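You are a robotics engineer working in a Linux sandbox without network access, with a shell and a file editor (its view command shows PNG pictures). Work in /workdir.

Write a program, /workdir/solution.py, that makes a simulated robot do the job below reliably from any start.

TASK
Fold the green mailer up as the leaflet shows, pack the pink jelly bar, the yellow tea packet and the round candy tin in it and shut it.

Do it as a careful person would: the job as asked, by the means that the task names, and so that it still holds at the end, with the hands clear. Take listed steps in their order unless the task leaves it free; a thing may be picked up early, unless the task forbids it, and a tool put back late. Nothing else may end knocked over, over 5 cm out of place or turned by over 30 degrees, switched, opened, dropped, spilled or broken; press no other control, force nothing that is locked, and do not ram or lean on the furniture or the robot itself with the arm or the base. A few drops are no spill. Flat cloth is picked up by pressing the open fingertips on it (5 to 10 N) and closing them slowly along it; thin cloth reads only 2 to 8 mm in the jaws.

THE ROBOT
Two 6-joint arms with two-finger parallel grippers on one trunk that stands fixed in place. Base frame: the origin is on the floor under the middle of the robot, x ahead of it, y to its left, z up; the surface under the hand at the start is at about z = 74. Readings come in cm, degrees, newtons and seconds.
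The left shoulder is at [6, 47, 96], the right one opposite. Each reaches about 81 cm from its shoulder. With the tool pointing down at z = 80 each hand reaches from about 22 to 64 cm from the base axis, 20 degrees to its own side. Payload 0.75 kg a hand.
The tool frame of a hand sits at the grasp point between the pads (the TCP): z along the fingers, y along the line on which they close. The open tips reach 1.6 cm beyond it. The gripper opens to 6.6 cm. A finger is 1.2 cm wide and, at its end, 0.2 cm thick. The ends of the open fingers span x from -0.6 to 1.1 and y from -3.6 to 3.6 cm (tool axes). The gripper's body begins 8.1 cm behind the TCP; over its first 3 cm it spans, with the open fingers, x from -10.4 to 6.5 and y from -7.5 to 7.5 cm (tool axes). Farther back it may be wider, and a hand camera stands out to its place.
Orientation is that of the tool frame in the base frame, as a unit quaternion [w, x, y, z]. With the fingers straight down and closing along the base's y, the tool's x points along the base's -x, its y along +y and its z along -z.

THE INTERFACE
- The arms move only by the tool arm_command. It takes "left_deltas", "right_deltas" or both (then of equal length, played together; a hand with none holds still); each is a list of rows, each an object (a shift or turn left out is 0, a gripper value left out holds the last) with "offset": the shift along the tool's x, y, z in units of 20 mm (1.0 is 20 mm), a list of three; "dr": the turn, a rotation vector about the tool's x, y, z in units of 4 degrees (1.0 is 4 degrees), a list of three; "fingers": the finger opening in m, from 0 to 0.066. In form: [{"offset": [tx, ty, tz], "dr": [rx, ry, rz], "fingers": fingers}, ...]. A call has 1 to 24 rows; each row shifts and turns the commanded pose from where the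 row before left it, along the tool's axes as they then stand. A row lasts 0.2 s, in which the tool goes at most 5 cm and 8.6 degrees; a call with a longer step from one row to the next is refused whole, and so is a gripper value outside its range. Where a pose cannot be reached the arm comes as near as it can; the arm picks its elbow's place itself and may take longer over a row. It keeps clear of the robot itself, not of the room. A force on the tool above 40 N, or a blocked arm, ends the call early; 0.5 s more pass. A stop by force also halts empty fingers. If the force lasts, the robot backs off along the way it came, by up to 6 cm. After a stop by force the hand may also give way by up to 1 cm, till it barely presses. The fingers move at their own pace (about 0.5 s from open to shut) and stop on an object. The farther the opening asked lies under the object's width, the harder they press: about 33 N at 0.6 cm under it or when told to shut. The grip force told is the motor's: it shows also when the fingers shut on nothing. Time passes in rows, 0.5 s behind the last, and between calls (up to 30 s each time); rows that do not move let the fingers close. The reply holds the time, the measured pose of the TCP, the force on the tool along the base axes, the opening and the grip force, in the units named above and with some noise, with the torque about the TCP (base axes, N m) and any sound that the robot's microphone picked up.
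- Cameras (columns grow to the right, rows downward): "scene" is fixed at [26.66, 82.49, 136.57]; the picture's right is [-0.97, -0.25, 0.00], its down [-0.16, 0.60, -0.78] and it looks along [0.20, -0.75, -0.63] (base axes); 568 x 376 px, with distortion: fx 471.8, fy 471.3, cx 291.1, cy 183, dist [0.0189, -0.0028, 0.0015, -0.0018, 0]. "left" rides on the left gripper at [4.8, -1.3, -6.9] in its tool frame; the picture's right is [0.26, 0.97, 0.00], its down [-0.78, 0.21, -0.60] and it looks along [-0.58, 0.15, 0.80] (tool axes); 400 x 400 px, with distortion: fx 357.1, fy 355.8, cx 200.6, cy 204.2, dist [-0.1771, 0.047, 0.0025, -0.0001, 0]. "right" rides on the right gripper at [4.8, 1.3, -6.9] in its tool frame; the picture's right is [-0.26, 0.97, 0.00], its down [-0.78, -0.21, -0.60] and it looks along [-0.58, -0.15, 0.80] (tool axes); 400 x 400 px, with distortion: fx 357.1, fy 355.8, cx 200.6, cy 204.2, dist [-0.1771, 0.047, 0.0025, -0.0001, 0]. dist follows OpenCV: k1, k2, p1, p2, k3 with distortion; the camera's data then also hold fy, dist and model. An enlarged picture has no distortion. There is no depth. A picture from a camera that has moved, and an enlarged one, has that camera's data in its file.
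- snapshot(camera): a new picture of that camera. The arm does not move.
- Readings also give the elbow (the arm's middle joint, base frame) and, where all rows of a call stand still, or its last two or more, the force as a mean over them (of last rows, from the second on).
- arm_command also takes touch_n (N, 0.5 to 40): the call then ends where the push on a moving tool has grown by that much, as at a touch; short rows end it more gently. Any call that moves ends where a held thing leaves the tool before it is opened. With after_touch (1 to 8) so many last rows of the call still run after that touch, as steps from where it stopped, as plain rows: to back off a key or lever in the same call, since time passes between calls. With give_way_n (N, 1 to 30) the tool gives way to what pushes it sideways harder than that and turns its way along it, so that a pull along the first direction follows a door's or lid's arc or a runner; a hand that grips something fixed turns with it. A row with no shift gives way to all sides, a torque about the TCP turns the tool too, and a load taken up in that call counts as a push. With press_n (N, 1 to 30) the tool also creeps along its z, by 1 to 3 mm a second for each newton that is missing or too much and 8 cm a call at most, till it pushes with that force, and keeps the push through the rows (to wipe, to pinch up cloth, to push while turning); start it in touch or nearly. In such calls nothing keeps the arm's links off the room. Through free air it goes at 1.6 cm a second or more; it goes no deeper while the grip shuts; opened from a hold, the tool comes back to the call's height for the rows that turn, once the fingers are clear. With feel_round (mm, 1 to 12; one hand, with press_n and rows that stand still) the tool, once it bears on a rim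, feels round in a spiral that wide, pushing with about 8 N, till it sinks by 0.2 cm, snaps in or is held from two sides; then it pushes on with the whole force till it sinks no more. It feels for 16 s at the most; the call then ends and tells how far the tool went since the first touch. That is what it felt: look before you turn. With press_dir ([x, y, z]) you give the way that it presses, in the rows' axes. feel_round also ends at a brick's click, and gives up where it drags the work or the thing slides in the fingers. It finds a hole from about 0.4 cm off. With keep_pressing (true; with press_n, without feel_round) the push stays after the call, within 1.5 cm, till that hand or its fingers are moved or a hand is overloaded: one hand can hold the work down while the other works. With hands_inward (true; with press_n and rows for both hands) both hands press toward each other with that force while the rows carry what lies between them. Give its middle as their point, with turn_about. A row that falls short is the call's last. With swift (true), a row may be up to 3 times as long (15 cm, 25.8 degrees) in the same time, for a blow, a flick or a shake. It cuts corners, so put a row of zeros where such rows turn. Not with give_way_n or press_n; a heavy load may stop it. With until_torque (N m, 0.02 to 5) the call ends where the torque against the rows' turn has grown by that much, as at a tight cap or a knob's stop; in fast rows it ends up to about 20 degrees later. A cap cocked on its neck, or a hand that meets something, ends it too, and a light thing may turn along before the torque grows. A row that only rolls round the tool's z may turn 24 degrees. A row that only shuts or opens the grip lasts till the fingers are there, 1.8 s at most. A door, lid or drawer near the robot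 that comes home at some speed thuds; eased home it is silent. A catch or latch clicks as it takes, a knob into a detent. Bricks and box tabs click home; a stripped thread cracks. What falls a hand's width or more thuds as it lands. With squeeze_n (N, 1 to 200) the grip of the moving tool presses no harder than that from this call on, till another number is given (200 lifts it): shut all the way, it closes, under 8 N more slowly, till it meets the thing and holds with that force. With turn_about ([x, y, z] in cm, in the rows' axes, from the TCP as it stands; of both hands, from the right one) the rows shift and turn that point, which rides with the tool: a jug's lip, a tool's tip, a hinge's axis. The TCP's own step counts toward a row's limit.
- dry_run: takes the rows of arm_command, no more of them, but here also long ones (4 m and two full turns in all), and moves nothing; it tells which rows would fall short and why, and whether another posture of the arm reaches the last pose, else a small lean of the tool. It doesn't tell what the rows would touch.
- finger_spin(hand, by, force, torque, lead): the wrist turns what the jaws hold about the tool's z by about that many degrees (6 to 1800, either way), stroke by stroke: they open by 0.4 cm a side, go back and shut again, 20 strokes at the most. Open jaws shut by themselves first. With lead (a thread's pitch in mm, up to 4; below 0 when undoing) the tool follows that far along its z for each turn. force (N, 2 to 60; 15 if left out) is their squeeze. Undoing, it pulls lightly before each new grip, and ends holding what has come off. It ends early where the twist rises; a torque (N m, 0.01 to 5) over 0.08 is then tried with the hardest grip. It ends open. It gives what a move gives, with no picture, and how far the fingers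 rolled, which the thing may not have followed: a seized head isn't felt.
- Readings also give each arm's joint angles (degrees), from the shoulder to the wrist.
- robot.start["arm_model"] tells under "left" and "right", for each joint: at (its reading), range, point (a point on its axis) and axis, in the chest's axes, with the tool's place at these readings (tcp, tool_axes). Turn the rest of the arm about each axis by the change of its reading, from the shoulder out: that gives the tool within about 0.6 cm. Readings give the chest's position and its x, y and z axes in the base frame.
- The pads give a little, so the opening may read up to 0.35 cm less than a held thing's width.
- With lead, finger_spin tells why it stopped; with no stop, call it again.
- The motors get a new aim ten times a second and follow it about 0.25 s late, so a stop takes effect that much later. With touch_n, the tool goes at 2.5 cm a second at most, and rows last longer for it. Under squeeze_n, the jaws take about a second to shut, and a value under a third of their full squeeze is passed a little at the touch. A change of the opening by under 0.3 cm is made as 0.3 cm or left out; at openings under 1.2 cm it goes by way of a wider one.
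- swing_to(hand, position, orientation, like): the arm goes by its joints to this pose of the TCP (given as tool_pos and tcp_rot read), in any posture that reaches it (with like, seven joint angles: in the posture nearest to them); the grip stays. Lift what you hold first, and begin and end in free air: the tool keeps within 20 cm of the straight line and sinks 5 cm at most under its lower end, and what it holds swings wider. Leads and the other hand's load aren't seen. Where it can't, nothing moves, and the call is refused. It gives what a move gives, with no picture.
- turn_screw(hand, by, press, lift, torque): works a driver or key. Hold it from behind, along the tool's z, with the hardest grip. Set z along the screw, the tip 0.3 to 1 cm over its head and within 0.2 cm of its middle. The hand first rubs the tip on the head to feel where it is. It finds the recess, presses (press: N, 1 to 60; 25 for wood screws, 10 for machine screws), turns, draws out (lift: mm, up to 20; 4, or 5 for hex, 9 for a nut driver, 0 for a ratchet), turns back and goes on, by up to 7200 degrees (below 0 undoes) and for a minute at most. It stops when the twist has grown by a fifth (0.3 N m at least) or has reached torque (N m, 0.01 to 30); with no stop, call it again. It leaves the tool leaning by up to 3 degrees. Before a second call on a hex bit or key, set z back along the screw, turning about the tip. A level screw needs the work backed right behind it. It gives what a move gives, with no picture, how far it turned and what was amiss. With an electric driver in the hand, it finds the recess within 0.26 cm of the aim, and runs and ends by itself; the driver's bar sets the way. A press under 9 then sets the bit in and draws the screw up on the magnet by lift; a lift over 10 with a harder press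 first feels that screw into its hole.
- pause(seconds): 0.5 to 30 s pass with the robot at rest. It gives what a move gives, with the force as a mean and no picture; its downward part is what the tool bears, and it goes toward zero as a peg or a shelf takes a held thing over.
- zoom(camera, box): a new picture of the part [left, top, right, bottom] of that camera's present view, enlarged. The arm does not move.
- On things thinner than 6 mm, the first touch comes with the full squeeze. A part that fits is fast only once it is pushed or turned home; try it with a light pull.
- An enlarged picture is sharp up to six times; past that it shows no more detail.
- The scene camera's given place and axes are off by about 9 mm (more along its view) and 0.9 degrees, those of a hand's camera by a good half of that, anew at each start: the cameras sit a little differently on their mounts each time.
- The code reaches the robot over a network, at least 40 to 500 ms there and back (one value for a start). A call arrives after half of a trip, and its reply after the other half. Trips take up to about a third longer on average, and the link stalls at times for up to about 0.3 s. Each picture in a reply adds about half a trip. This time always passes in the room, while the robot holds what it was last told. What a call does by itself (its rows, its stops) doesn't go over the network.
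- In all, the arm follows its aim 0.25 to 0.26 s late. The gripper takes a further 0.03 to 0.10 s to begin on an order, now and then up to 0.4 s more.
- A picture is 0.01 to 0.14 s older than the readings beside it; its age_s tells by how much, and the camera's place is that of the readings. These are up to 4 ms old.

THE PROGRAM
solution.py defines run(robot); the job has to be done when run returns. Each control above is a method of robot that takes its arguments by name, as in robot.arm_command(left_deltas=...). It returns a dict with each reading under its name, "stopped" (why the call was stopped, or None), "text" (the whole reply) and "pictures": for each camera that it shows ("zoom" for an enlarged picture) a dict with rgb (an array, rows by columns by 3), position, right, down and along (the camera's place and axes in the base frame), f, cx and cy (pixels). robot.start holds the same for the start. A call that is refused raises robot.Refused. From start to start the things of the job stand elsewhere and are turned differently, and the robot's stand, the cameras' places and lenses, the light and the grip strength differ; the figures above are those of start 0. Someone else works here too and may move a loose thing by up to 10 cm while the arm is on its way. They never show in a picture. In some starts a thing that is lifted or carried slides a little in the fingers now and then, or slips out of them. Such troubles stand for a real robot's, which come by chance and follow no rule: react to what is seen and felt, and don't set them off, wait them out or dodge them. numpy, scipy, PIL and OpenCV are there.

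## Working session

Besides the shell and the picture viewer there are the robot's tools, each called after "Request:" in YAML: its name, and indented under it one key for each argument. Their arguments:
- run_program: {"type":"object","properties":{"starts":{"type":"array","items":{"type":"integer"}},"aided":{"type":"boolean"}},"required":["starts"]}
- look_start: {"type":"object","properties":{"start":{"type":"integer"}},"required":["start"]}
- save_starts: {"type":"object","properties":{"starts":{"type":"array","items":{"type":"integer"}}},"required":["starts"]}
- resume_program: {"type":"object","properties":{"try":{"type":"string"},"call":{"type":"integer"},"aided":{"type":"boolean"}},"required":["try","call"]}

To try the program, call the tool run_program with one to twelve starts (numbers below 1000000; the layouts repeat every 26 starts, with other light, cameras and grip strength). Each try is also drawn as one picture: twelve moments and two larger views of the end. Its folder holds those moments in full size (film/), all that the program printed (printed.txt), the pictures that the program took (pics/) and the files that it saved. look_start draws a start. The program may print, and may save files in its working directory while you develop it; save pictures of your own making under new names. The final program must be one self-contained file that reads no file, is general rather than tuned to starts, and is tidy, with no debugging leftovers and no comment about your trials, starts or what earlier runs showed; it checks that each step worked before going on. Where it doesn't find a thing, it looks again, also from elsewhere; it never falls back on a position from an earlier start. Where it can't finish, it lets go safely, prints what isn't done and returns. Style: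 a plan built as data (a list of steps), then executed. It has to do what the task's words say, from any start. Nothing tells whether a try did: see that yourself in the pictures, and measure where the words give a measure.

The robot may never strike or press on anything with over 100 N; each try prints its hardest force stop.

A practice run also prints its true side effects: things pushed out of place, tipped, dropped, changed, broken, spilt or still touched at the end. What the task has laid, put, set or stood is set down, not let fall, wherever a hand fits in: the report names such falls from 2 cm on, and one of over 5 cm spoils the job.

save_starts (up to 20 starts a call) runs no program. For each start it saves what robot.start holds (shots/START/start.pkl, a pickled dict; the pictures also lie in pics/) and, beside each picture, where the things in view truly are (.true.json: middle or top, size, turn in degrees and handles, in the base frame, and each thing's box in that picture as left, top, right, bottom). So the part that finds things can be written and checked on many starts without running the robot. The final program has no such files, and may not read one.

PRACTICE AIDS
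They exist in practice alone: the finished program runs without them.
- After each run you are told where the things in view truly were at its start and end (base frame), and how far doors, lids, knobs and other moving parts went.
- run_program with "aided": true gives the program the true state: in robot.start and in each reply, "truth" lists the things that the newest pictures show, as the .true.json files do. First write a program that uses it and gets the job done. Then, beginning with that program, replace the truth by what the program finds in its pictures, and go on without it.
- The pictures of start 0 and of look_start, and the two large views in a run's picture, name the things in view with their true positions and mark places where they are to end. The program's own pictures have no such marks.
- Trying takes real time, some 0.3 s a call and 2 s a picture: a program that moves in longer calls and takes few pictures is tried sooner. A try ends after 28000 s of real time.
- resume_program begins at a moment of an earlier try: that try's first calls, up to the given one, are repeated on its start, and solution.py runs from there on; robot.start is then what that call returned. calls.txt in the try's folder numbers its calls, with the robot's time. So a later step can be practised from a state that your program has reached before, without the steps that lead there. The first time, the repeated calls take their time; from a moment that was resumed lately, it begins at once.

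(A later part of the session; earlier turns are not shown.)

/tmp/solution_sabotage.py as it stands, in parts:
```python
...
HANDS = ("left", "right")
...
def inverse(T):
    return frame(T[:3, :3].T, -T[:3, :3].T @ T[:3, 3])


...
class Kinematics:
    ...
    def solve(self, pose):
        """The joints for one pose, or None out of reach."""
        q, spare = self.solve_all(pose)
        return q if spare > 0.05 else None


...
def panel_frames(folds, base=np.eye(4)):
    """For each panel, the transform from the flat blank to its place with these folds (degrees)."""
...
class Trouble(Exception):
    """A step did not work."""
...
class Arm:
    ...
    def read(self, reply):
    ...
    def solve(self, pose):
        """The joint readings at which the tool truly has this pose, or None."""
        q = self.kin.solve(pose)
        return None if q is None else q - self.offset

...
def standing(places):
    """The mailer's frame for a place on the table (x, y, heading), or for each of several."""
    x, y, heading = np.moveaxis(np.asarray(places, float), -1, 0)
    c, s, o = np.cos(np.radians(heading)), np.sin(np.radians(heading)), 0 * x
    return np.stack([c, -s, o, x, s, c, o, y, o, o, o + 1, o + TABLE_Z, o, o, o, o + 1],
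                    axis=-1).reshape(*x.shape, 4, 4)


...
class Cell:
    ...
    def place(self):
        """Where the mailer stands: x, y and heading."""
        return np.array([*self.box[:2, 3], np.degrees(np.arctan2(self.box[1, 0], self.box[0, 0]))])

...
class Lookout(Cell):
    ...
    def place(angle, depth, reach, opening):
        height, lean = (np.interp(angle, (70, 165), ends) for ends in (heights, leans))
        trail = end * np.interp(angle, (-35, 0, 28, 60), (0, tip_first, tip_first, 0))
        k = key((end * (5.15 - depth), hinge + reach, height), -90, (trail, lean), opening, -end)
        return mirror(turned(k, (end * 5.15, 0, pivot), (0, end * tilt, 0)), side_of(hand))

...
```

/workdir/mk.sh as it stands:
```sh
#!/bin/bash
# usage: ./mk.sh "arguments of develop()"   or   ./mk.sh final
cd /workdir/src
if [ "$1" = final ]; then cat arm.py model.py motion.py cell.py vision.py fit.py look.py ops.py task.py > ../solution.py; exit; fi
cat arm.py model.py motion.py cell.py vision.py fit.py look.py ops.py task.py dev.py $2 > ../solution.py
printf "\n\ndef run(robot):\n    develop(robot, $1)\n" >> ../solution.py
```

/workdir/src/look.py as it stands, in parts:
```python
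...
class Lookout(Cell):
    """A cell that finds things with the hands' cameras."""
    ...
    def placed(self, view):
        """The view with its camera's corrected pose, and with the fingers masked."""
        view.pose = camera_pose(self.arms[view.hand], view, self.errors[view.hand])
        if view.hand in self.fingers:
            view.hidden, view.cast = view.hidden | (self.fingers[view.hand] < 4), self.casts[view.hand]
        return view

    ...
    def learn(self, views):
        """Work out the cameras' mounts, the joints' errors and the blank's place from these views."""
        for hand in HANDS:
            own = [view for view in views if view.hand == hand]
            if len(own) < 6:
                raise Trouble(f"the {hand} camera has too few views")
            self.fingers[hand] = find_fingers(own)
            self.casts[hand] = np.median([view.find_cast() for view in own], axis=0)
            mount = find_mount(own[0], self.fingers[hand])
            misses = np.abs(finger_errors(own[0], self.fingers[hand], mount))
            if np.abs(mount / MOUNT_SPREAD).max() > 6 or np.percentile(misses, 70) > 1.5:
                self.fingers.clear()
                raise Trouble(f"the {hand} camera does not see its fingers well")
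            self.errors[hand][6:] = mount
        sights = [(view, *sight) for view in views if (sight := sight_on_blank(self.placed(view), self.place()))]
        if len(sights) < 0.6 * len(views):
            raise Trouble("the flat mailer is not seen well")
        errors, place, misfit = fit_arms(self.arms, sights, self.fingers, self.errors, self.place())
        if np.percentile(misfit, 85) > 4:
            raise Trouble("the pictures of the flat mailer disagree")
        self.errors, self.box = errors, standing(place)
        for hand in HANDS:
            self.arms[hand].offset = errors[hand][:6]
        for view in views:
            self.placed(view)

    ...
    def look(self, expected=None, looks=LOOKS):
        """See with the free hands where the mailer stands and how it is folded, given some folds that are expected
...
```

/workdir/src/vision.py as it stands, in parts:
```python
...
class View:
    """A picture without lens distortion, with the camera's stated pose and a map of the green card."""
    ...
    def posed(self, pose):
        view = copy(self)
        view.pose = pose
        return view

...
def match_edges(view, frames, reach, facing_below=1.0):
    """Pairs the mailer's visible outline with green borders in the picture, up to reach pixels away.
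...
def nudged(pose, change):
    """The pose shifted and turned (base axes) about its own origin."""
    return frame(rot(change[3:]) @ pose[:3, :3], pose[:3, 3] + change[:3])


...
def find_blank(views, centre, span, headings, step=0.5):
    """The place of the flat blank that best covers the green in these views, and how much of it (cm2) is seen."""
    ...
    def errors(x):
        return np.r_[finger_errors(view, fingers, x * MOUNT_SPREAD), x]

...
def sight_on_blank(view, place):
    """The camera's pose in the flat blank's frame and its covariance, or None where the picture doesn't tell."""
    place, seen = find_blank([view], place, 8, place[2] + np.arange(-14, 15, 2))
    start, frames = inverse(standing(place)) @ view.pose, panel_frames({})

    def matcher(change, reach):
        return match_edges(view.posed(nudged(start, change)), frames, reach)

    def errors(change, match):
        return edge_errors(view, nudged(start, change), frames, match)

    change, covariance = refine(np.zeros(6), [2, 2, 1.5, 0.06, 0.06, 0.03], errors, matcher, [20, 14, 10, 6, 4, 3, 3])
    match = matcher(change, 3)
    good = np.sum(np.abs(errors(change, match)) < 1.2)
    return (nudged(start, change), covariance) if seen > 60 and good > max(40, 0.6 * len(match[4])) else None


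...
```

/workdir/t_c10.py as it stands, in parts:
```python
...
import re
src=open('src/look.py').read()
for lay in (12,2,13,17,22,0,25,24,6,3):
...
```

View /workdir/v/s120.png

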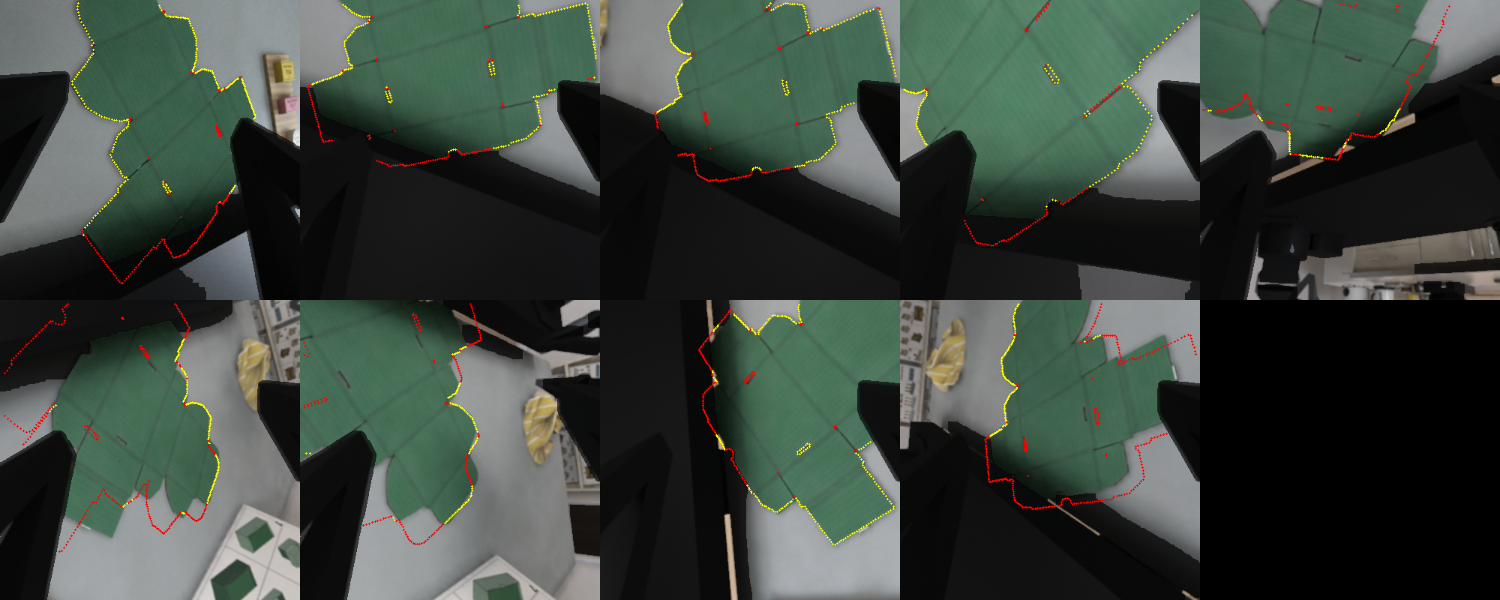

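```bash
cd /workdir && python - <<'EOF'
v=open('src/vision.py').read()
v=v.replace('''    start, frames = inverse(standing(place)) @ view.pose, panel_frames({})

    def matcher(change, reach):
        return match_edges(view.posed(nudged(start, change)), frames, reach)
''','''    start, frames, view = inverse(standing(place)) @ view.pose, panel_frames({}), copy(view)
    view.hidden = view.hidden | (cv2.dilate(view.dark.astype(np.uint8), np.ones((7, 7))) > 0)

    def matcher(change, reach):
        return match_edges(view.posed(nudged(start, change)), frames, reach)
''')
open('src/vision.py','w').write(v)
l=open('src/look.py').read()
old=l[l.index('            self.errors[hand][6:] = mount'):l.index('        for view in views:\n            self.placed(view)')]
new='''            self.errors[hand] = np.r_[np.zeros(6), mount]
        sights = dict.fromkeys(views)
        for _ in range(3):
            sights = {view: sight or sight_on_blank(self.placed(view), self.place()) for view, sight in sights.items()}
            good = [(view, *sight) for view, sight in sights.items() if sight]
            if len(good) < 4:
                raise Trouble("the flat mailer is not seen well")
            self.errors, place, misfit = fit_arms(self.arms, good, self.fingers, self.errors, self.place())
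            self.box = standing(place)
            sights |= {view: None for (view, _, _), miss in zip(good, misfit) if miss > 4}
            if all(sights.values()):
                break
        for hand in HANDS:
            if np.mean([sight is not None for view, sight in sights.items() if view.hand == hand]) < 0.6:
                raise Trouble(f"the {hand} camera's pictures of the flat mailer disagree")
            self.arms[hand].offset = self.errors[hand][:6]
'''
l=l.replace(old,new)
open('src/look.py','w').write(l)
EOF
cat > t_learn.py <<'EOF'
"""Replay the calibration of recorded runs, with extra joint errors: python t_learn.py EXTRA runs..."""
from devlib import *
import time
def load(run,c,MOUNT):
    out=[]; scenes=0
    for f in sorted(glob.glob(f'runs/{run}/pics/*.png'))[3:]:
        hand=f[:-4].split('_')[-1]
        if hand=='zoom': break
        scenes+=hand=='scene'
        if scenes>1 or len(out)>=25: break
        d=json.load(open(f[:-3]+'json')); d['rgb']=cv2.imread(f)[...,::-1].copy(); v=View(d); v.hand=hand; out.append(v)
        if hand!='scene': v.mount=MOUNT[hand]; v.joints=c.arms[hand].kin.solve(v.stated@inverse(v.mount))
    return out[:3],out[3:]
extra=float(sys.argv[1]); rng=np.random.default_rng(int(extra*10))
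for run in sys.argv[2:]:
    run=run.rstrip('/').split('/')[-1]
    st=pickle.load(open(f'shots/{int(run[9:])%26}/start.pkl','rb')); c=Lookout(type('R',(),{'start':st})())
    MOUNT={h: inverse(c.arms[h].pose)@View(st['pictures'][h]).stated for h in HANDS}
    first,views=load(run,c,MOUNT)
    c.box=standing(find_blank(first,(38,5),28,range(-180,180,4))[0])
    add={h: np.radians(extra*rng.normal(0,1,6)*[1,.5,.5,2.5,1.5,2.5]) for h in HANDS}
    for v in views: v.joints=v.joints+add[v.hand]
    counts=[]; orig=globals().setdefault('FIT',fit_arms)
    def fit_arms(a,s,*r):
        out=FIT(a,s,*r); counts.append('+'.join(str(sum(v.hand==h for v,_,_ in s)) for h in HANDS)+f'/{out[2].max():.1f}'); return out
    import devlib; devlib.fit_arms=fit_arms
    t=time.time()
    try: c.learn(views); res=f"{c.place()} "+' '.join(str(np.degrees(c.errors[h][:6]+add[h]).round(1)) for h in HANDS)
    except Trouble as e: res='FAIL '+str(e)
    print(run[9:],*counts,res,f'{time.time()-t:.0f}s',flush=True)
EOF
awk 'length>120 {print FILENAME": "FNR}' src/{vision,look}.py; export OMP_NUM_THREADS=1; python t_learn.py 0 runs/082_start1*
```

```text
116 10+11/2.5 10+11/2.5 10+11/2.5 [31.56 24.39 -4.52] [ 0.  -0.2  0.6 -1.   0.3  1.4] [-0.1  0.   0.3  0.2  1.   1. ] 5s
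117 11+11/1.8 [ 33.83  23.88 -38.86] [ 0.9 -0.2  0.4 -2.4 -0.8 -1.7] [ 1.2  0.4 -0.8 -2.2 -1.3  1. ] 4s
118 10+12/1.7 [37.29 11.35  9.49] [-0.6  0.5 -0.9  1.5 -0.6 -2.9] [ 0.4  0.3 -0.4 -0.2 -2.7  2.4] 5s
119 11+11/1.9 [ 30.47   4.75 -10.1 ] [-0.5 -0.3  0.5  0.9 -1.1 -1.2] [ 0.2  0.1 -0.2 -0.1 -0.3  0.1] 5s
120 11+6/2.4 11+11/2.5 [27.23  8.88 29.64] [-0.6  0.1  0.4  2.2 -0.2  1.7] [-2.  -0.4  0.   7.1  0.5  0.8] 5s
121 11+11/1.7 [32.34 20.98 26.27] [ 0.4  0.2 -0.2 -3.2 -1.   0.3] [-0.2 -0.2  0.5 -0.5  0.2 -1.3] 5s
122 10+11/2.4 11+11/2.3 [35.7  14.32 -9.43] [ 1.2  0.1 -0.  -2.6  2.6  0.7] [ 0.7  0.2 -0.3 -0.3  0.5  0. ] 5s
123 11+7/2.3 11+10/2.2 11+10/2.2 [35.02  4.04 23.25] [ 0.2  0.1  0.1  0.1 -0.2  0.2] [ 1.6  0.3 -0.5 -2.5 -2.4  5.5] 5s
124 11+11/2.1 [28.25 10.1   1.51] [ 0.6 -0.3  0.3 -3.  -0.2  1.6] [-0.3 -0.2  0.5  1.   0.   1.1] 4s
125 11+10/2.1 11+10/2.0 11+10/2.0 [38.52 12.15 22.77] [-1.4  0.4 -0.2  3.9  0.8 -0.5] [ 0.5  0.   0.  -0.  -0.1 -4.8] 5s
126 10+9/2.2 10+11/2.1 10+11/2.1 [ 29.29   8.74 -32.76] [ 0.3  0.1 -0.3 -3.5 -1.2  0.4] [ 0.8  0.6 -0.2 -3.6  0.3  3. ] 5s
127 10+11/1.8 10+11/1.8 10+11/1.8 [ 33.51  18.08 -16.66] [-0.1  0.2 -0.4 -0.4 -0.5  2.9] [ 0.9  0.4 -0.4 -1.9 -1.7 -1.2] 5s
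```

```bash
cd /workdir && python - <<'EOF'
l=open('src/look.py').read()
old=l[l.index('        sights = dict.fromkeys(views)'):l.index('        for view in views:\n            self.placed(view)')]
new='''        sights = dict.fromkeys(views)
        for least in (1, 3, 6):
            sights = {view: sight or sight_on_blank(self.placed(view), self.place()) for view, sight in sights.items()}
            good = [(view, *sight) for view, sight in sights.items() if sight]
            if any(sum(view.hand == hand for view, _, _ in good) < least for hand in HANDS):
                raise Trouble("the flat mailer is not seen well")
            self.errors, place, misfit = fit_arms(self.arms, good, self.fingers, self.errors, self.place())
            self.box = standing(place)
            if len(good) == len(views):
                break
        if np.percentile(misfit, 85) > 4:
            raise Trouble("the pictures of the flat mailer disagree")
        for hand in HANDS:
            self.arms[hand].offset = self.errors[hand][:6]
'''
l=l.replace(old,new)
l=l.replace('''        """Work out the cameras' mounts, the joints' errors and the blank's place from these views."""''','''        """Work out the cameras' mounts, the joints' errors and the blank's place from these views. A view in which
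        the blank's outline is not matched at first is tried again once the arms are better known."""''')
open('src/look.py','w').write(l)
EOF
export OMP_NUM_THREADS=1; python t_learn.py 1.0 runs/082_start1* runs/077_start1* | cut -c1-150; echo; python t_learn.py 1.6 runs/082_start1* | cut -c1-70
```

```text
116 10+11/2.5 10+11/2.5 10+11/2.5 [31.56 24.43 -4.53] [ 0.1 -0.3  0.7 -1.   0.3  1.5] [-0.   0.1  0.2  0.2  1.   1. ] 6s
117 11+11/1.9 [ 33.83  23.81 -38.79] [ 0.9 -0.   0.3 -2.5 -0.7 -1.8] [ 1.2  0.3 -0.6 -2.2 -1.4  0.7] 4s
118 10+12/1.9 [37.27 11.36  9.44] [-0.6  0.5 -0.8  1.5 -0.6 -2.9] [ 0.5  0.2 -0.4 -0.2 -2.7  2.4] 5s
119 10+11/1.9 11+11/1.9 [ 30.47   4.77 -10.09] [-0.5 -0.4  0.5  0.9 -1.1 -1.2] [ 0.2  0.1 -0.3 -0.1 -0.3  0.1] 5s
120 11+2/6.2 11+11/3.2 [27.23  8.87 29.64] [-0.6  0.1  0.4  2.2 -0.2  1.7] [-2.  -0.4  0.   7.1  0.5  0.7] 6s
121 9+11/1.9 11+11/1.7 [32.33 20.97 26.28] [ 0.4  0.2 -0.2 -3.2 -1.   0.2] [-0.2 -0.2  0.5 -0.5  0.2 -1.3] 5s
122 11+11/2.2 [35.68 14.26 -9.39] [ 1.1  0.2 -0.  -2.6  2.6  0.7] [ 0.7  0.1 -0.3 -0.3  0.5 -0. ] 4s
123 10+6/2.4 11+10/2.3 11+10/2.3 [35.02  4.03 23.24] [ 0.2  0.1  0.1  0.1 -0.2  0.2] [ 1.6  0.3 -0.5 -2.5 -2.4  5.5] 5s
124 8+11/1.9 11+11/2.3 [28.26 10.12  1.46] [ 0.6 -0.3  0.3 -3.  -0.2  1.7] [-0.3 -0.3  0.5  1.   0.   1.2] 5s
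125 11+9/2.4 11+10/2.3 11+10/2.3 [38.54 12.17 22.8 ] [-1.3  0.4 -0.2  3.9  0.8 -0.5] [ 0.5  0.1 -0.1 -0.  -0.1 -4.8] 5s
126 10+4/8.5 10+11/2.2 10+11/2.2 [ 29.3    8.76 -32.78] [ 0.3  0.1 -0.3 -3.5 -1.2  0.4] [ 0.8  0.6 -0.2 -3.6  0.3  3. ] 5s
127 10+11/2.0 10+11/2.0 10+11/2.0 [ 33.51  18.07 -16.64] [-0.1  0.2 -0.4 -0.4 -0.5  2.9] [ 0.8  0.4 -0.4 -1.9 -1.7 -1.2] 4s
104 8+11/1.6 11+11/1.5 [44.92 20.71 12.23] [ 0.8  0.4 -0.6 -3.7  0.1 -1.6] [ 1.5  0.2 -0.2 -4.3 -0.5 -5.2] 4s
105 11+8/2.2 11+11/2.2 [32.48  6.36 -9.31] [-0.2  0.5 -0.6  0.7  1.4 -2.2] [-1.4 -0.2 -0.   5.   0.4  2.5] 4s
107 4+11/10.2 11+11/2.3 [37.23 21.21 10.52] [-1.3 -0.1  0.2  1.9 -1.4 -1.1] [-0.2  0.3 -0.3 -0.1  0.5 -3.7] 5s
108 4+12/4.3 10+12/2.4 [38.47 15.48 11.67] [-1.5  0.1 -0.1  3.4 -0.  -2. ] [ 0.7  0.5 -0.6 -1.8  0.1 -0.6] 5s
110 11+9/2.0 11+10/2.0 11+10/2.0 [32.31  3.08 -7.74] [ 0.   0.3 -0.3 -0.   0.   2.8] [-0.4  0.1 -0.   1.4 -0.7  1.5] 5s
111 11+11/1.7 [38.68  9.97 32.27] [-0.3  0.1  0.2 -0.4 -1.5 -4.4] [-1.4 -0.1 -0.4  3.2  1.9  0.7] 5s
112 11+10/1.5 11+11/1.5 [38.74  9.25 17.05] [-0.2  0.1 -0.2 -1.3  0.2  0.2] [ 0.2  0.3 -0.2 -1.4  1.7  3. ] 5s
113 10+11/2.0 10+11/2.0 10+11/2.0 [33.27 19.31  5.77] [-0.1 -0.  -0.  -0.4 -2.3  1.1] [ 0.7  0.3 -0.3 -1.1 -3.6  2.1] 6s
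114 11+11/4.4 [30.74 18.74 -9.74] [-0.2 -0.3  0.2 -1.1  0.1  1.7] [ 0.3 -0.3  0.3 -0.3 -0.2 -0.1] 4s
115 11+11/1.5 [36.72  8.85  5.75] [-0.4  0.1 -0.2  0.4 -0.5  0.4] [ 0.3 -0.   0.4 -0.4 -1.5 -2.5] 5s

116 8+11/2.7 10+11/2.7 10+11/2.7 [31.54 24.39 -4.5 ] [ 0.  -0.2  0.6 -
117 10+11/1.8 11+11/1.9 [ 33.83  23.88 -38.84] [ 0.9 -0.1  0.3 -2.4 -0
118 6+11/2.0 10+12/2.0 [37.28 11.34  9.44] [-0.6  0.6 -0.9  1.5 -0.7 -
119 10+10/2.1 11+11/2.0 [ 30.44   4.77 -10.23] [-0.6 -0.3  0.4  0.9 -1
120 11+2/2.2 11+11/1.9 [27.22  8.88 29.66] [-0.6  0.1  0.4  2.2 -0.2  
121 3+11/5.6 11+11/1.7 [32.33 20.99 26.25] [ 0.4  0.3 -0.3 -3.2 -1.   
122 10+9/2.4 11+11/2.3 [35.7  14.22 -9.39] [ 1.1  0.3 -0.1 -2.7  2.6  
123 10+3/2.7 11+10/2.3 11+10/2.3 [35.03  4.09 23.22] [ 0.3  0.   0.1  
124 9+11/2.3 11+11/2.3 [28.26 10.07  1.54] [ 0.6 -0.4  0.3 -3.1 -0.2  
125 11+10/2.4 11+10/2.4 11+10/2.4 [38.55 12.15 22.82] [-1.3  0.4 -0.2 
126 5+3/2.2 10+11/2.2 10+11/2.2 [ 29.31   8.74 -32.84] [ 0.3  0.2 -0.4
127 6+11/2.6 10+11/2.3 10+11/2.3 [ 33.53  18.07 -16.63] [-0.1  0.2 -0.
```

```bash
cd /workdir && ./mk.sh final && awk 'length>120' solution.py | wc -l && cp solution.py old/final_083.py && mkdir -p old/src_083 && cp src/*.py old/src_083/ && mv runs/082_start120 runs/x082_start120 && python t_end.py 082; mv runs/x082_start120 runs/082_start120; wc -c runs/082_start*/printed.txt | awk '$1>0'
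```

```text
0
599 runs/082_start120/printed.txt
599 total
```

View /workdir/v/end.png

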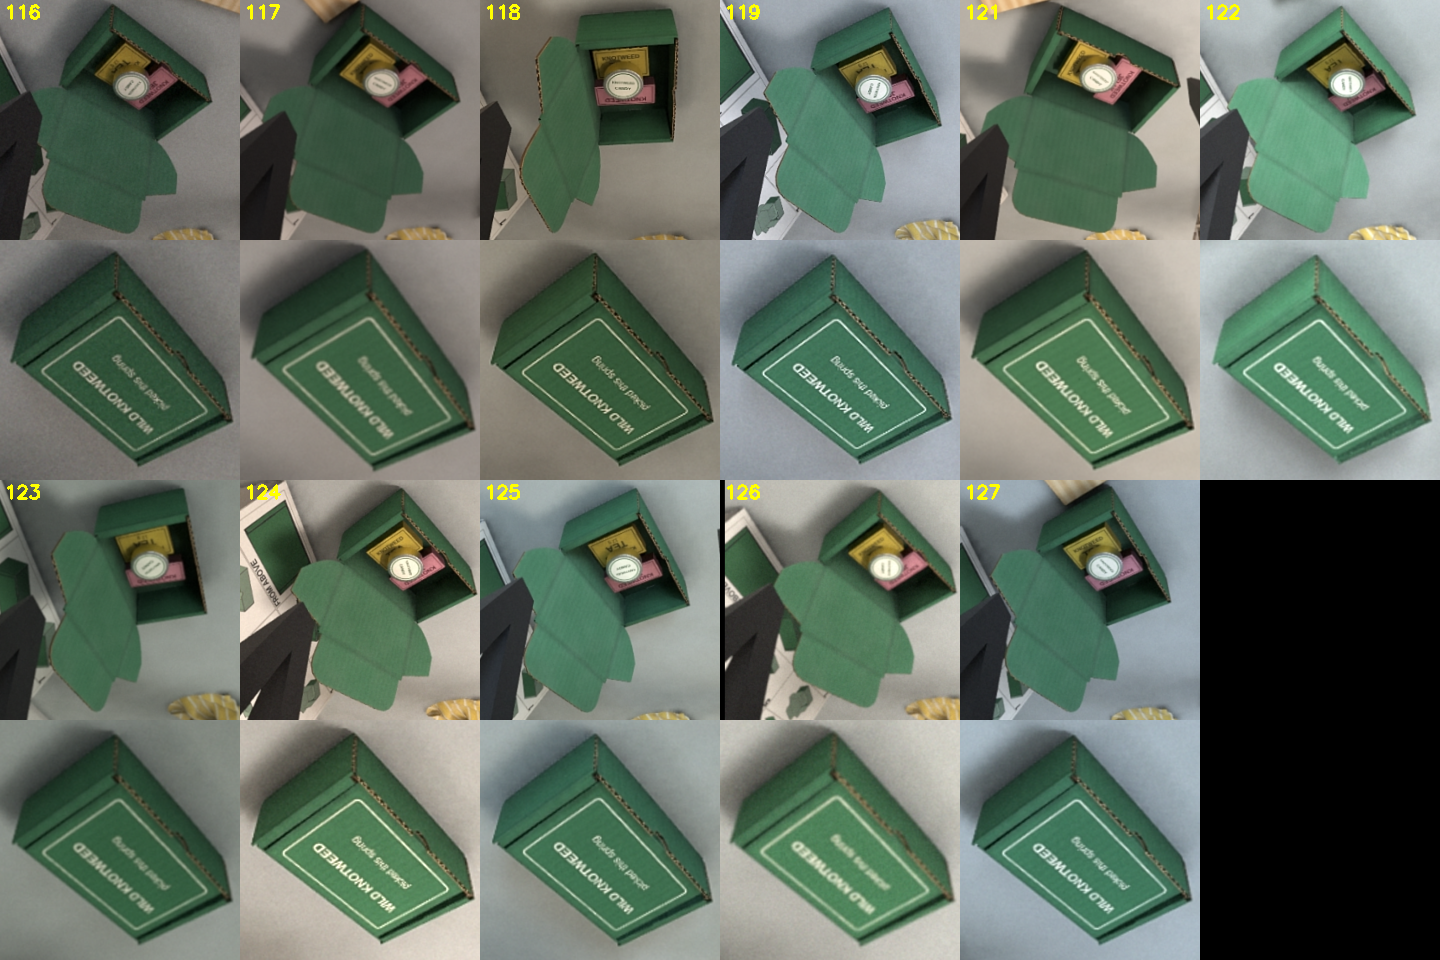

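Request:
run_program:
  starts: [120,128,129,130,131,132,133,134,135,136,137,146]
  aided: false

```text
start 120: the program ran to its end; ended at 1040 s after 404 calls; force stops 1, the hardest at 40 N; side effects: none; picture: runs/083_start120/film.png
truly, at the start (base frame, cm): green mailer middle [27.4, 8.4, 74.1], turned -60.0 degrees; pink jelly bar middle [36.2, -24.4, 75.8], turned -82.0 degrees; green mailer inside top [27.7, 8.6, 74.3], turned -60.0 degrees; yellow tea packet middle [43.7, -23.4, 75.8], turned -82.0 degrees; round candy tin middle [27.9, -25.5, 75.8], turned -82.0 degrees; green mailer right outer wall middle [32.9, -1.3, 74.1], turned to -0.0 degrees (shut 90.0, open 0.0); green mailer right front ear middle [25.6, -4.4, 74.1], turned to -0.0 degrees (shut 90.0, open 0.0); green mailer right wall top middle [34.5, -4.1, 74.1], turned to -0.0 degrees (shut 90.0, open 0.0); green mailer front wall middle [20.4, 4.5, 74.1], turned to -0.0 degrees (shut 90.0, open 0.0); green mailer right back ear middle [39.3, 3.5, 74.1], turned to 0.0 degrees (shut 90.0, open 0.0); green mailer right inner wall middle [36.1, -6.9, 74.1], turned to -0.0 degrees (shut 90.0, open 0.0); green mailer back wall middle [34.4, 12.4, 74.1], turned to -0.0 degrees (shut 90.0, open 0.0); preserves board middle [35.6, -24.5, 74.4], turned -82.0 degrees; green mailer right lid wing middle [45.8, 8.3, 74.1], turned to 0.0 degrees (shut 90.0, open 0.0); green mailer left outer wall middle [21.8, 18.2, 74.1], turned to -0.0 degrees (shut 90.0, open 0.0); green mailer lid middle [41.2, 16.3, 74.1], turned to -0.0 degrees (shut 90.0, open 0.0)
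truly, at the end (base frame, cm): preserves board middle [35.8, -24.4, 74.4], turned -82.0 degrees; green mailer right wall top middle [41.6, -4.5, 80.0], turned to 80.2 degrees (shut 90.0, open 0.0); green mailer right outer wall middle [41.8, -4.7, 77.1], turned to 89.6 degrees (shut 90.0, open 0.0); green mailer tuck flap middle [33.5, 0.2, 78.8], turned to 97.9 degrees (shut 90.0, open 0.0); green mailer front wall middle [33.2, 0.0, 77.0], turned to 89.5 degrees (shut 90.0, open 0.0); green mailer lid middle [37.8, 2.6, 80.7], turned to 80.4 degrees (shut 90.0, open 0.0); green mailer back wall middle [42.2, 5.0, 77.1], turned to 91.3 degrees (shut 90.0, open 0.0)
truly, parts that move: green mailer right outer wall turns from 90 (shut) to 0 (open) degrees: -0 at the start, -1 to 90.4 on the way, 89.6 at the end; green mailer right front ear turns from 90 (shut) to 0 (open) degrees: -0 at the start, -5.7 to 169.6 on the way, 89.5 at the end; green mailer right wall top turns from 90 (shut) to 0 (open) degrees: -0 at the start, -0.9 to 99.1 on the way, 80.2 at the end; green mailer front wall turns from 90 (shut) to 0 (open) degrees: -0 at the start, -0 to 137.8 on the way, 89.5 at the end; green mailer right back ear turns from 90 (shut) to 0 (open) degrees: 0 at the start, -62.5 to 164.7 on the way, 89.5 at the end; green mailer right inner wall turns from 90 (shut) to 0 (open) degrees: -0 at the start, -0 to 111.1 on the way, 99 at the end; green mailer back wall turns from 90 (shut) to 0 (open) degrees: -0 at the start, -0 to 158.5 on the way, 91.3 at the end; green mailer right lid wing turns from 90 (shut) to 0 (open) degrees: 0 at the start, -9.2 to 172 on the way, 93.1 at the end

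start 128: the program ran to its end; ended at 1151 s after 428 calls; force stops 0; side effects: none; picture: runs/083_start128/film.png
truly, at the start (base frame, cm): green mailer middle [43.2, 17.4, 74.1], turned -80.0 degrees; pink jelly bar middle [46.6, -9.5, 75.8], turned -90.0 degrees; green mailer inside top [43.6, 17.5, 74.3], turned -80.0 degrees; yellow tea packet middle [54.2, -9.5, 75.8], turned -90.0 degrees; round candy tin middle [38.2, -9.5, 75.8], turned -90.0 degrees; green mailer left back ear middle [49.1, 28.9, 74.1], turned to 0.0 degrees (shut 90.0, open 0.0); green mailer left outer wall middle [41.2, 28.5, 74.1], turned to -0.0 degrees (shut 90.0, open 0.0); green mailer left wall top middle [40.6, 31.7, 74.1], turned to -0.0 degrees (shut 90.0, open 0.0); green mailer left inner wall middle [40.0, 34.8, 74.1], turned to -0.0 degrees (shut 90.0, open 0.0); green mailer left lid wing middle [57.2, 29.5, 74.1], turned to 0.0 degrees (shut 90.0, open 0.0); green mailer back wall middle [51.2, 18.9, 74.1], turned to -0.0 degrees (shut 90.0, open 0.0); green mailer left front ear middle [33.6, 26.1, 74.1], turned to -0.0 degrees (shut 90.0, open 0.0); green mailer lid middle [58.9, 20.3, 74.1], turned to -0.0 degrees (shut 90.0, open 0.0); preserves board middle [46.0, -9.5, 74.4], turned -90.0 degrees; green mailer front wall middle [35.3, 16.0, 74.1], turned to -0.0 degrees (shut 90.0, open 0.0); green mailer tuck flap middle [66.3, 21.7, 74.1], turned to -0.0 degrees (shut 90.0, open 0.0)
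truly, at the end (base frame, cm): preserves board middle [46.0, -9.5, 74.4], turned -90.0 degrees; green mailer left wall top middle [33.5, 18.2, 80.0], turned to 79.7 degrees (shut 90.0, open 0.0); green mailer left outer wall middle [33.4, 18.5, 77.1], turned to 89.6 degrees (shut 90.0, open 0.0); green mailer left inner wall middle [33.7, 17.9, 77.3], turned to 99.5 degrees (shut 90.0, open 0.0); green mailer left lid wing middle [34.0, 17.4, 77.6], turned to 93.7 degrees (shut 90.0, open 0.0); green mailer right wall top middle [40.2, 3.7, 80.0], turned to 80.1 degrees (shut 90.0, open 0.0); green mailer right outer wall middle [40.4, 3.4, 77.1], turned to 89.6 degrees (shut 90.0, open 0.0); green mailer right inner wall middle [40.1, 4.0, 77.2], turned to 99.1 degrees (shut 90.0, open 0.0)
truly, parts that move: green mailer left back ear turns from 90 (shut) to 0 (open) degrees: 0 at the start, -33.1 to 168.7 on the way, 89.5 at the end; green mailer left outer wall turns from 90 (shut) to 0 (open) degrees: -0 at the start, -0 to 90.4 on the way, 89.6 at the end; green mailer left wall top turns from 90 (shut) to 0 (open) degrees: -0 at the start, -0 to 99.1 on the way, 79.7 at the end; green mailer left inner wall turns from 90 (shut) to 0 (open) degrees: -0 at the start, -0.1 to 110.4 on the way, 99.5 at the end; green mailer left lid wing turns from 90 (shut) to 0 (open) degrees: 0 at the start, 0 to 172 on the way, 93.7 at the end; green mailer back wall turns from 90 (shut) to 0 (open) degrees: -0 at the start, -0 to 155.5 on the way, 91.3 at the end; green mailer left front ear turns from 90 (shut) to 0 (open) degrees: -0 at the start, -4.9 to 169.5 on the way, 89.5 at the end; green mailer lid turns from 90 (shut) to 0 (open) degrees: -0 at the start, -35.7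 to 91.4 on the way, 91.3 at the end

start 129: the program ran to its end; ended at 1139 s after 432 calls; force stops 0; side effects: none; picture: runs/083_start129/film.png
truly, at the start (base frame, cm): green mailer middle [42.3, 19.7, 74.1], turned -95.0 degrees; pink jelly bar middle [52.1, -11.4, 75.8], turned -74.0 degrees; green mailer inside top [42.7, 19.6, 74.3], turned -95.0 degrees; yellow tea packet middle [59.4, -9.4, 75.8], turned -74.0 degrees; round candy tin middle [44.0, -13.7, 75.8], turned -74.0 degrees; green mailer front wall middle [34.3, 20.4, 74.1], turned to -0.0 degrees (shut 90.0, open 0.0); green mailer right front ear middle [33.5, 10.2, 74.1], turned to -0.0 degrees (shut 90.0, open 0.0); green mailer right outer wall middle [41.3, 8.4, 74.1], turned to -0.0 degrees (shut 90.0, open 0.0); green mailer left front ear middle [35.4, 30.6, 74.1], turned to -0.0 degrees (shut 90.0, open 0.0); green mailer right inner wall middle [40.7, 2.1, 74.1], turned to -0.0 degrees (shut 90.0, open 0.0); green mailer back wall middle [50.4, 18.9, 74.1], turned to -0.0 degrees (shut 90.0, open 0.0); green mailer left outer wall middle [43.4, 30.9, 74.1], turned to -0.0 degrees (shut 90.0, open 0.0); preserves board middle [51.5, -11.6, 74.4], turned -74.0 degrees; green mailer right wall top middle [41.0, 5.2, 74.1], turned to -0.0 degrees (shut 90.0, open 0.0); green mailer right back ear middle [49.2, 8.7, 74.1], turned to 0.0 degrees (shut 90.0, open 0.0); green mailer left wall top middle [43.7, 34.1, 74.1], turned to -0.0 degrees (shut 90.0, open 0.0)
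truly, at the end (base frame, cm): preserves board middle [51.6, -11.6, 74.4], turned -74.0 degrees; green mailer right wall top middle [42.1, 1.1, 80.0], turned to 81.2 degrees (shut 90.0, open 0.0); green mailer right outer wall middle [42.3, 0.8, 77.1], turned to 89.6 degrees (shut 90.0, open 0.0); green mailer right inner wall middle [41.9, 1.4, 77.2], turned to 98.0 degrees (shut 90.0, open 0.0); green mailer left wall top middle [34.3, 15.1, 80.0], turned to 80.1 degrees (shut 90.0, open 0.0); green mailer front wall middle [33.7, 5.6, 77.0], turned to 89.3 degrees (shut 90.0, open 0.0); green mailer left outer wall middle [34.1, 15.4, 77.1], turned to 89.6 degrees (shut 90.0, open 0.0); green mailer left inner wall middle [34.5, 14.8, 77.2], turned to 99.1 degrees (shut 90.0, open 0.0); green mailer left lid wing middle [34.8, 14.3, 77.6], turned to 93.7 degrees (shut 90.0, open 0.0); green mailer lid middle [38.2, 8.1, 79.7], turned to 91.3 degrees (shut 90.0, open 0.0)
truly, parts that move: green mailer front wall turns from 90 (shut) to 0 (open) degrees: -0 at the start, -0 to 138.3 on the way, 89.3 at the end; green mailer right front ear turns from 90 (shut) to 0 (open) degrees: -0 at the start, -5.9 to 169.9 on the way, 89.4 at the end; green mailer right outer wall turns from 90 (shut) to 0 (open) degrees: -0 at the start, -0.4 to 90.4 on the way, 89.6 at the end; green mailer left front ear turns from 90 (shut) to 0 (open) degrees: -0 at the start, -5.9 to 169.4 on the way, 89.5 at the end; green mailer right inner wall turns from 90 (shut) to 0 (open) degrees: -0 at the start, -0 to 109.5 on the way, 98 at the end; green mailer back wall turns from 90 (shut) to 0 (open) degrees: -0 at the start, -0 to 156.3 on the way, 91.1 at the end; green mailer left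 outer wall turns from 90 (shut) to 0 (open) degrees: -0 at the start, -0 to 90.4 on the way, 89.6 at the end; green mailer right wall top turns from 90 (shut) to 0 (open) degrees: -0 at the start, -0.7 to 99.2 on the way, 81.2 at the end

start 130: the program ran to its end; ended at 1033 s after 415 calls; force stops 0; side effects: none; picture: runs/083_start130/film.png
truly, at the start (base frame, cm): green mailer middle [44.8, 21.1, 74.1], turned -78.0 degrees; pink jelly bar middle [45.3, -14.3, 75.8], turned -87.0 degrees; green mailer inside top [45.2, 21.1, 74.3], turned -78.0 degrees; yellow tea packet middle [52.9, -13.9, 75.8], turned -87.0 degrees; round candy tin middle [36.9, -14.7, 75.8], turned -87.0 degrees; preserves board middle [44.7, -14.3, 74.4], turned -87.0 degrees; green mailer right inner wall middle [48.6, 3.8, 74.1], turned to -0.0 degrees (shut 90.0, open 0.0); green mailer front wall middle [37.0, 19.3, 74.1], turned to -0.0 degrees (shut 90.0, open 0.0); green mailer left front ear middle [34.9, 29.3, 74.1], turned to -0.0 degrees (shut 90.0, open 0.0); green mailer left outer wall middle [42.4, 32.0, 74.1], turned to -0.0 degrees (shut 90.0, open 0.0); green mailer left wall top middle [41.7, 35.2, 74.1], turned to -0.0 degrees (shut 90.0, open 0.0); green mailer right wall top middle [47.9, 6.9, 74.1], turned to -0.0 degrees (shut 90.0, open 0.0); green mailer back wall middle [52.7, 22.8, 74.1], turned to -0.0 degrees (shut 90.0, open 0.0); green mailer left back ear middle [50.3, 32.8, 74.1], turned to 0.0 degrees (shut 90.0, open 0.0); green mailer right front ear middle [39.3, 9.3, 74.1], turned to -0.0 degrees (shut 90.0, open 0.0); green mailer left inner wall middle [41.0, 38.3, 74.1], turned to -0.0 degrees (shut 90.0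, open 0.0)
truly, at the end (base frame, cm): preserves board middle [44.8, -14.3, 74.4], turned -87.0 degrees; napkin middle [46.1, 72.0, 75.6], its own corners [[37.4, 76.1, 74.5], [48.9, 80.6, 74.6], [51.9, 65.7, 77.3], [44.6, 62.8, 74.4]], 37% lying open; green mailer right wall top middle [40.2, -0.4, 80.0], turned to 80.3 degrees (shut 90.0, open 0.0); green mailer right outer wall middle [40.4, -0.7, 77.1], turned to 89.6 degrees (shut 90.0, open 0.0); green mailer right inner wall middle [40.1, -0.1, 77.2], turned to 98.9 degrees (shut 90.0, open 0.0); green mailer right lid wing middle [39.9, 0.4, 77.6], turned to 92.2 degrees (shut 90.0, open 0.0); green mailer front wall middle [32.0, 4.5, 77.0], turned to 89.2 degrees (shut 90.0, open 0.0); green mailer lid middle [36.7, 6.8, 79.7], turned to 91.4 degrees (shut 90.0, open 0.0); green mailer left wall top middle [33.1, 14.0, 80.0], turned to 80.2 degrees (shut 90.0, open 0.0); green mailer left outer wall middle [33.0, 14.3, 77.1], turned to 89.6 degrees (shut 90.0, open 0.0); green mailer left inner wall middle [33.3, 13.6, 77.2], turned to 99.0 degrees (shut 90.0, open 0.0); green mailer left lid wing middle [33.7, 13.2, 77.6], turned to 93.4 degrees (shut 90.0, open 0.0)
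truly, parts that move: green mailer right inner wall turns from 90 (shut) to 0 (open) degrees: -0 at the start, -0 to 110.9 on the way, 98.9 at the end; green mailer front wall turns from 90 (shut) to 0 (open) degrees: -0 at the start, -0 to 135.2 on the way, 89.2 at the end; green mailer left front ear turns from 90 (shut) to 0 (open) degrees: -0 at the start, -1.3 to 171.3 on the way, 89.5 at the end; green mailer left outer wall turns from 90 (shut) to 0 (open) degrees: -0 at the start, -0 to 90.4 on the way, 89.6 at the end; green mailer left wall top turns from 90 (shut) to 0 (open) degrees: -0 at the start, -0 to 99 on the way, 80.2 at the end; green mailer right wall top turns from 90 (shut) to 0 (open) degrees: -0 at the start, -0.8 to 98.6 on the way, 80.3 at the end; green mailer back wall turns from 90 (shut) to 0 (open) degrees: -0 at the start, -0 to 158 on the way, 91.2 at the end; green mailer left back ear turns from 90 (shut) to 0 (open) degrees: 0 at the start, -30.4 to 168.2 on the way, 89.5 at the end

start 131: the program ran to its end; ended at 1039 s after 421 calls; force stops 0; side effects: none; picture: runs/083_start131/film.png
truly, at the start (base frame, cm): green mailer middle [32.7, 6.1, 74.1], turned -99.0 degrees; pink jelly bar middle [41.6, -24.5, 75.8], turned -90.0 degrees; green mailer inside top [33.1, 6.1, 74.3], turned -99.0 degrees; yellow tea packet middle [49.2, -24.5, 75.8], turned -90.0 degrees; round candy tin middle [33.2, -24.5, 75.8], turned -90.0 degrees; green mailer back wall middle [40.6, 4.8, 74.1], turned to -0.0 degrees (shut 90.0, open 0.0); green mailer left outer wall middle [34.5, 17.2, 74.1], turned to -0.0 degrees (shut 90.0, open 0.0); green mailer front wall middle [24.8, 7.5, 74.1], turned to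 -0.0 degrees (shut 90.0, open 0.0); green mailer left back ear middle [42.2, 15.0, 74.1], turned to 0.0 degrees (shut 90.0, open 0.0); green mailer left wall top middle [35.1, 20.4, 74.1], turned to -0.0 degrees (shut 90.0, open 0.0); green mailer left front ear middle [26.6, 17.5, 74.1], turned to -0.0 degrees (shut 90.0, open 0.0); preserves board middle [41.0, -24.5, 74.4], turned -90.0 degrees; green mailer right outer wall middle [30.8, -5.0, 74.1], turned to -0.0 degrees (shut 90.0, open 0.0); green mailer right back ear middle [38.8, -5.2, 74.1], turned to 0.0 degrees (shut 90.0, open 0.0); green mailer lid middle [48.4, 3.5, 74.1], turned to -0.0 degrees (shut 90.0, open 0.0); green mailer left inner wall middle [35.6, 23.5, 74.1], turned to -0.0 degrees (shut 90.0, open 0.0)
truly, at the end (base frame, cm): napkin middle [41.1, 62.0, 75.6], its own corners [[32.4, 66.1, 74.5], [43.9, 70.6, 74.6], [46.9, 55.7, 77.3], [39.6, 52.8, 74.4]], 37% lying open; preserves board middle [41.0, -24.5, 74.4], turned -90.0 degrees; green mailer right wall top middle [41.9, -3.5, 80.0], turned to 80.9 degrees (shut 90.0, open 0.0); green mailer right outer wall middle [42.1, -3.8, 77.1], turned to 89.6 degrees (shut 90.0, open 0.0); green mailer right inner wall middle [41.8, -3.2, 77.2], turned to 98.3 degrees (shut 90.0, open 0.0); green mailer right lid wing middle [41.6, -2.7, 77.6], turned to 91.1 degrees (shut 90.0, open 0.0); green mailer front wall middle [33.5, 1.0, 77.0], turned to 89.1 degrees (shut 90.0, open 0.0); green mailer lid middle [38.1, 3.5, 79.7], turned to 91.4 degrees (shut 90.0, open 0.0)
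truly, parts that move: green mailer back wall turns from 90 (shut) to 0 (open) degrees: -0 at the start, -0 to 154.9 on the way, 91.3 at the end; green mailer left outer wall turns from 90 (shut) to 0 (open) degrees: -0 at the start, -0.2 to 90.4 on the way, 89.6 at the end; green mailer front wall turns from 90 (shut) to 0 (open) degrees: -0 at the start, -0 to 138.6 on the way, 89.1 at the end; green mailer left back ear turns from 90 (shut) to 0 (open) degrees: 0 at the start, -38.9 to 168.3 on the way, 89.5 at the end; green mailer left wall top turns from 90 (shut) to 0 (open) degrees: -0 at the start, -0.1 to 99.3 on the way, 79.4 at the end; green mailer left front ear turns from 90 (shut) to 0 (open) degrees: -0 at the start, -6.1 to 170.3 on the way, 89.4 at the end; green mailer right outer wall turns from 90 (shut) to 0 (open) degrees: -0 at the start, -0.8 to 90.4 on the way, 89.6 at the end; green mailer right back ear turns from 90 (shut) to 0 (open) degrees: 0 at the start, -50.9 to 167.1 on the way, 89.5 at the end

start 132: the program ran to its end; ended at 1276 s after 490 calls; force stops 0; side effects: none; picture: runs/083_start132/film.png
truly, at the start (base frame, cm): green mailer middle [36.0, 22.9, 74.1], turned -85.0 degrees; pink jelly bar middle [39.7, -14.1, 75.8], turned -79.0 degrees; green mailer inside top [36.4, 23.0, 74.3], turned -85.0 degrees; yellow tea packet middle [47.1, -12.7, 75.8], turned -79.0 degrees; round candy tin middle [31.4, -15.7, 75.8], turned -79.0 degrees; green mailer right front ear middle [29.0, 12.1, 74.1], turned to -0.0 degrees (shut 90.0, open 0.0); green mailer right outer wall middle [37.0, 11.7, 74.1], turned to -0.0 degrees (shut 90.0, open 0.0); green mailer front wall middle [28.0, 22.3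, 74.1], turned to -0.0 degrees (shut 90.0, open 0.0); green mailer right wall top middle [37.2, 8.5, 74.1], turned to -0.0 degrees (shut 90.0, open 0.0); preserves board middle [39.1, -14.2, 74.4], turned -79.0 degrees; green mailer right inner wall middle [37.5, 5.4, 74.1], turned to -0.0 degrees (shut 90.0, open 0.0); green mailer right back ear middle [44.7, 13.4, 74.1], turned to 0.0 degrees (shut 90.0, open 0.0); green mailer back wall middle [44.1, 23.6, 74.1], turned to -0.0 degrees (shut 90.0, open 0.0); green mailer left front ear middle [27.3, 32.5, 74.1], turned to -0.0 degrees (shut 90.0, open 0.0); green mailer left outer wall middle [35.1, 34.2, 74.1], turned to -0.0 degrees (shut 90.0, open 0.0); green mailer right lid wing middle [52.7, 15.0, 74.1], turned to 0.0 degrees (shut 90.0, open 0.0)
truly, at the end (base frame, cm): preserves board middle [39.2, -14.2, 74.4], turned -79.0 degrees; green mailer right wall top middle [41.0, 1.7, 80.0], turned to 80.7 degrees (shut 90.0, open 0.0); green mailer left wall top middle [34.1, 16.2, 80.0], turned to 78.8 degrees (shut 90.0, open 0.0); green mailer left outer wall middle [33.9, 16.5, 77.1], turned to 89.6 degrees (shut 90.0, open 0.0); green mailer right outer wall middle [41.1, 1.4, 77.1], turned to 89.6 degrees (shut 90.0, open 0.0); green mailer right inner wall middle [40.8, 2.1, 77.2], turned to 98.5 degrees (shut 90.0, open 0.0); green mailer left inner wall middle [34.2, 15.9, 77.3], turned to 100.4 degrees (shut 90.0, open 0.0); green mailer left lid wing middle [34.6, 15.5, 77.6], turned to 91.6 degrees (shut 90.0, open 0.0); green mailer front wall middle [32.9, 6.7, 77.0], turned to 89.3 degrees (shut 90.0, open 0.0)
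truly, parts that move: green mailer right front ear turns from 90 (shut) to 0 (open) degrees: -0 at the start, -3.5 to 170.2 on the way, 89.5 at the end; green mailer right outer wall turns from 90 (shut) to 0 (open) degrees: -0 at the start, -0.5 to 90.4 on the way, 89.6 at the end; green mailer front wall turns from 90 (shut) to 0 (open) degrees: -0 at the start, -0 to 137 on the way, 89.3 at the end; green mailer right wall top turns from 90 (shut) to 0 (open) degrees: -0 at the start, -0.7 to 99 on the way, 80.7 at the end; green mailer right inner wall turns from 90 (shut) to 0 (open) degrees: -0 at the start, -0 to 111 on the way, 98.5 at the end; green mailer right back ear turns from 90 (shut) to 0 (open) degrees: 0 at the start, -48.6 to 167.9 on the way, 89.5 at the end; green mailer back wall turns from 90 (shut) to 0 (open) degrees: -0 at the start, -0 to 154.2 on the way, 91.2 at the end; green mailer left front ear turns from 90 (shut) to 0 (open) degrees: -0 at the start, -3.5 to 172 on the way, 89.5 at the end

start 133: the program ran to its end; ended at 1063 s after 406 calls; force stops 0; side effects: none; picture: runs/083_start133/film.png
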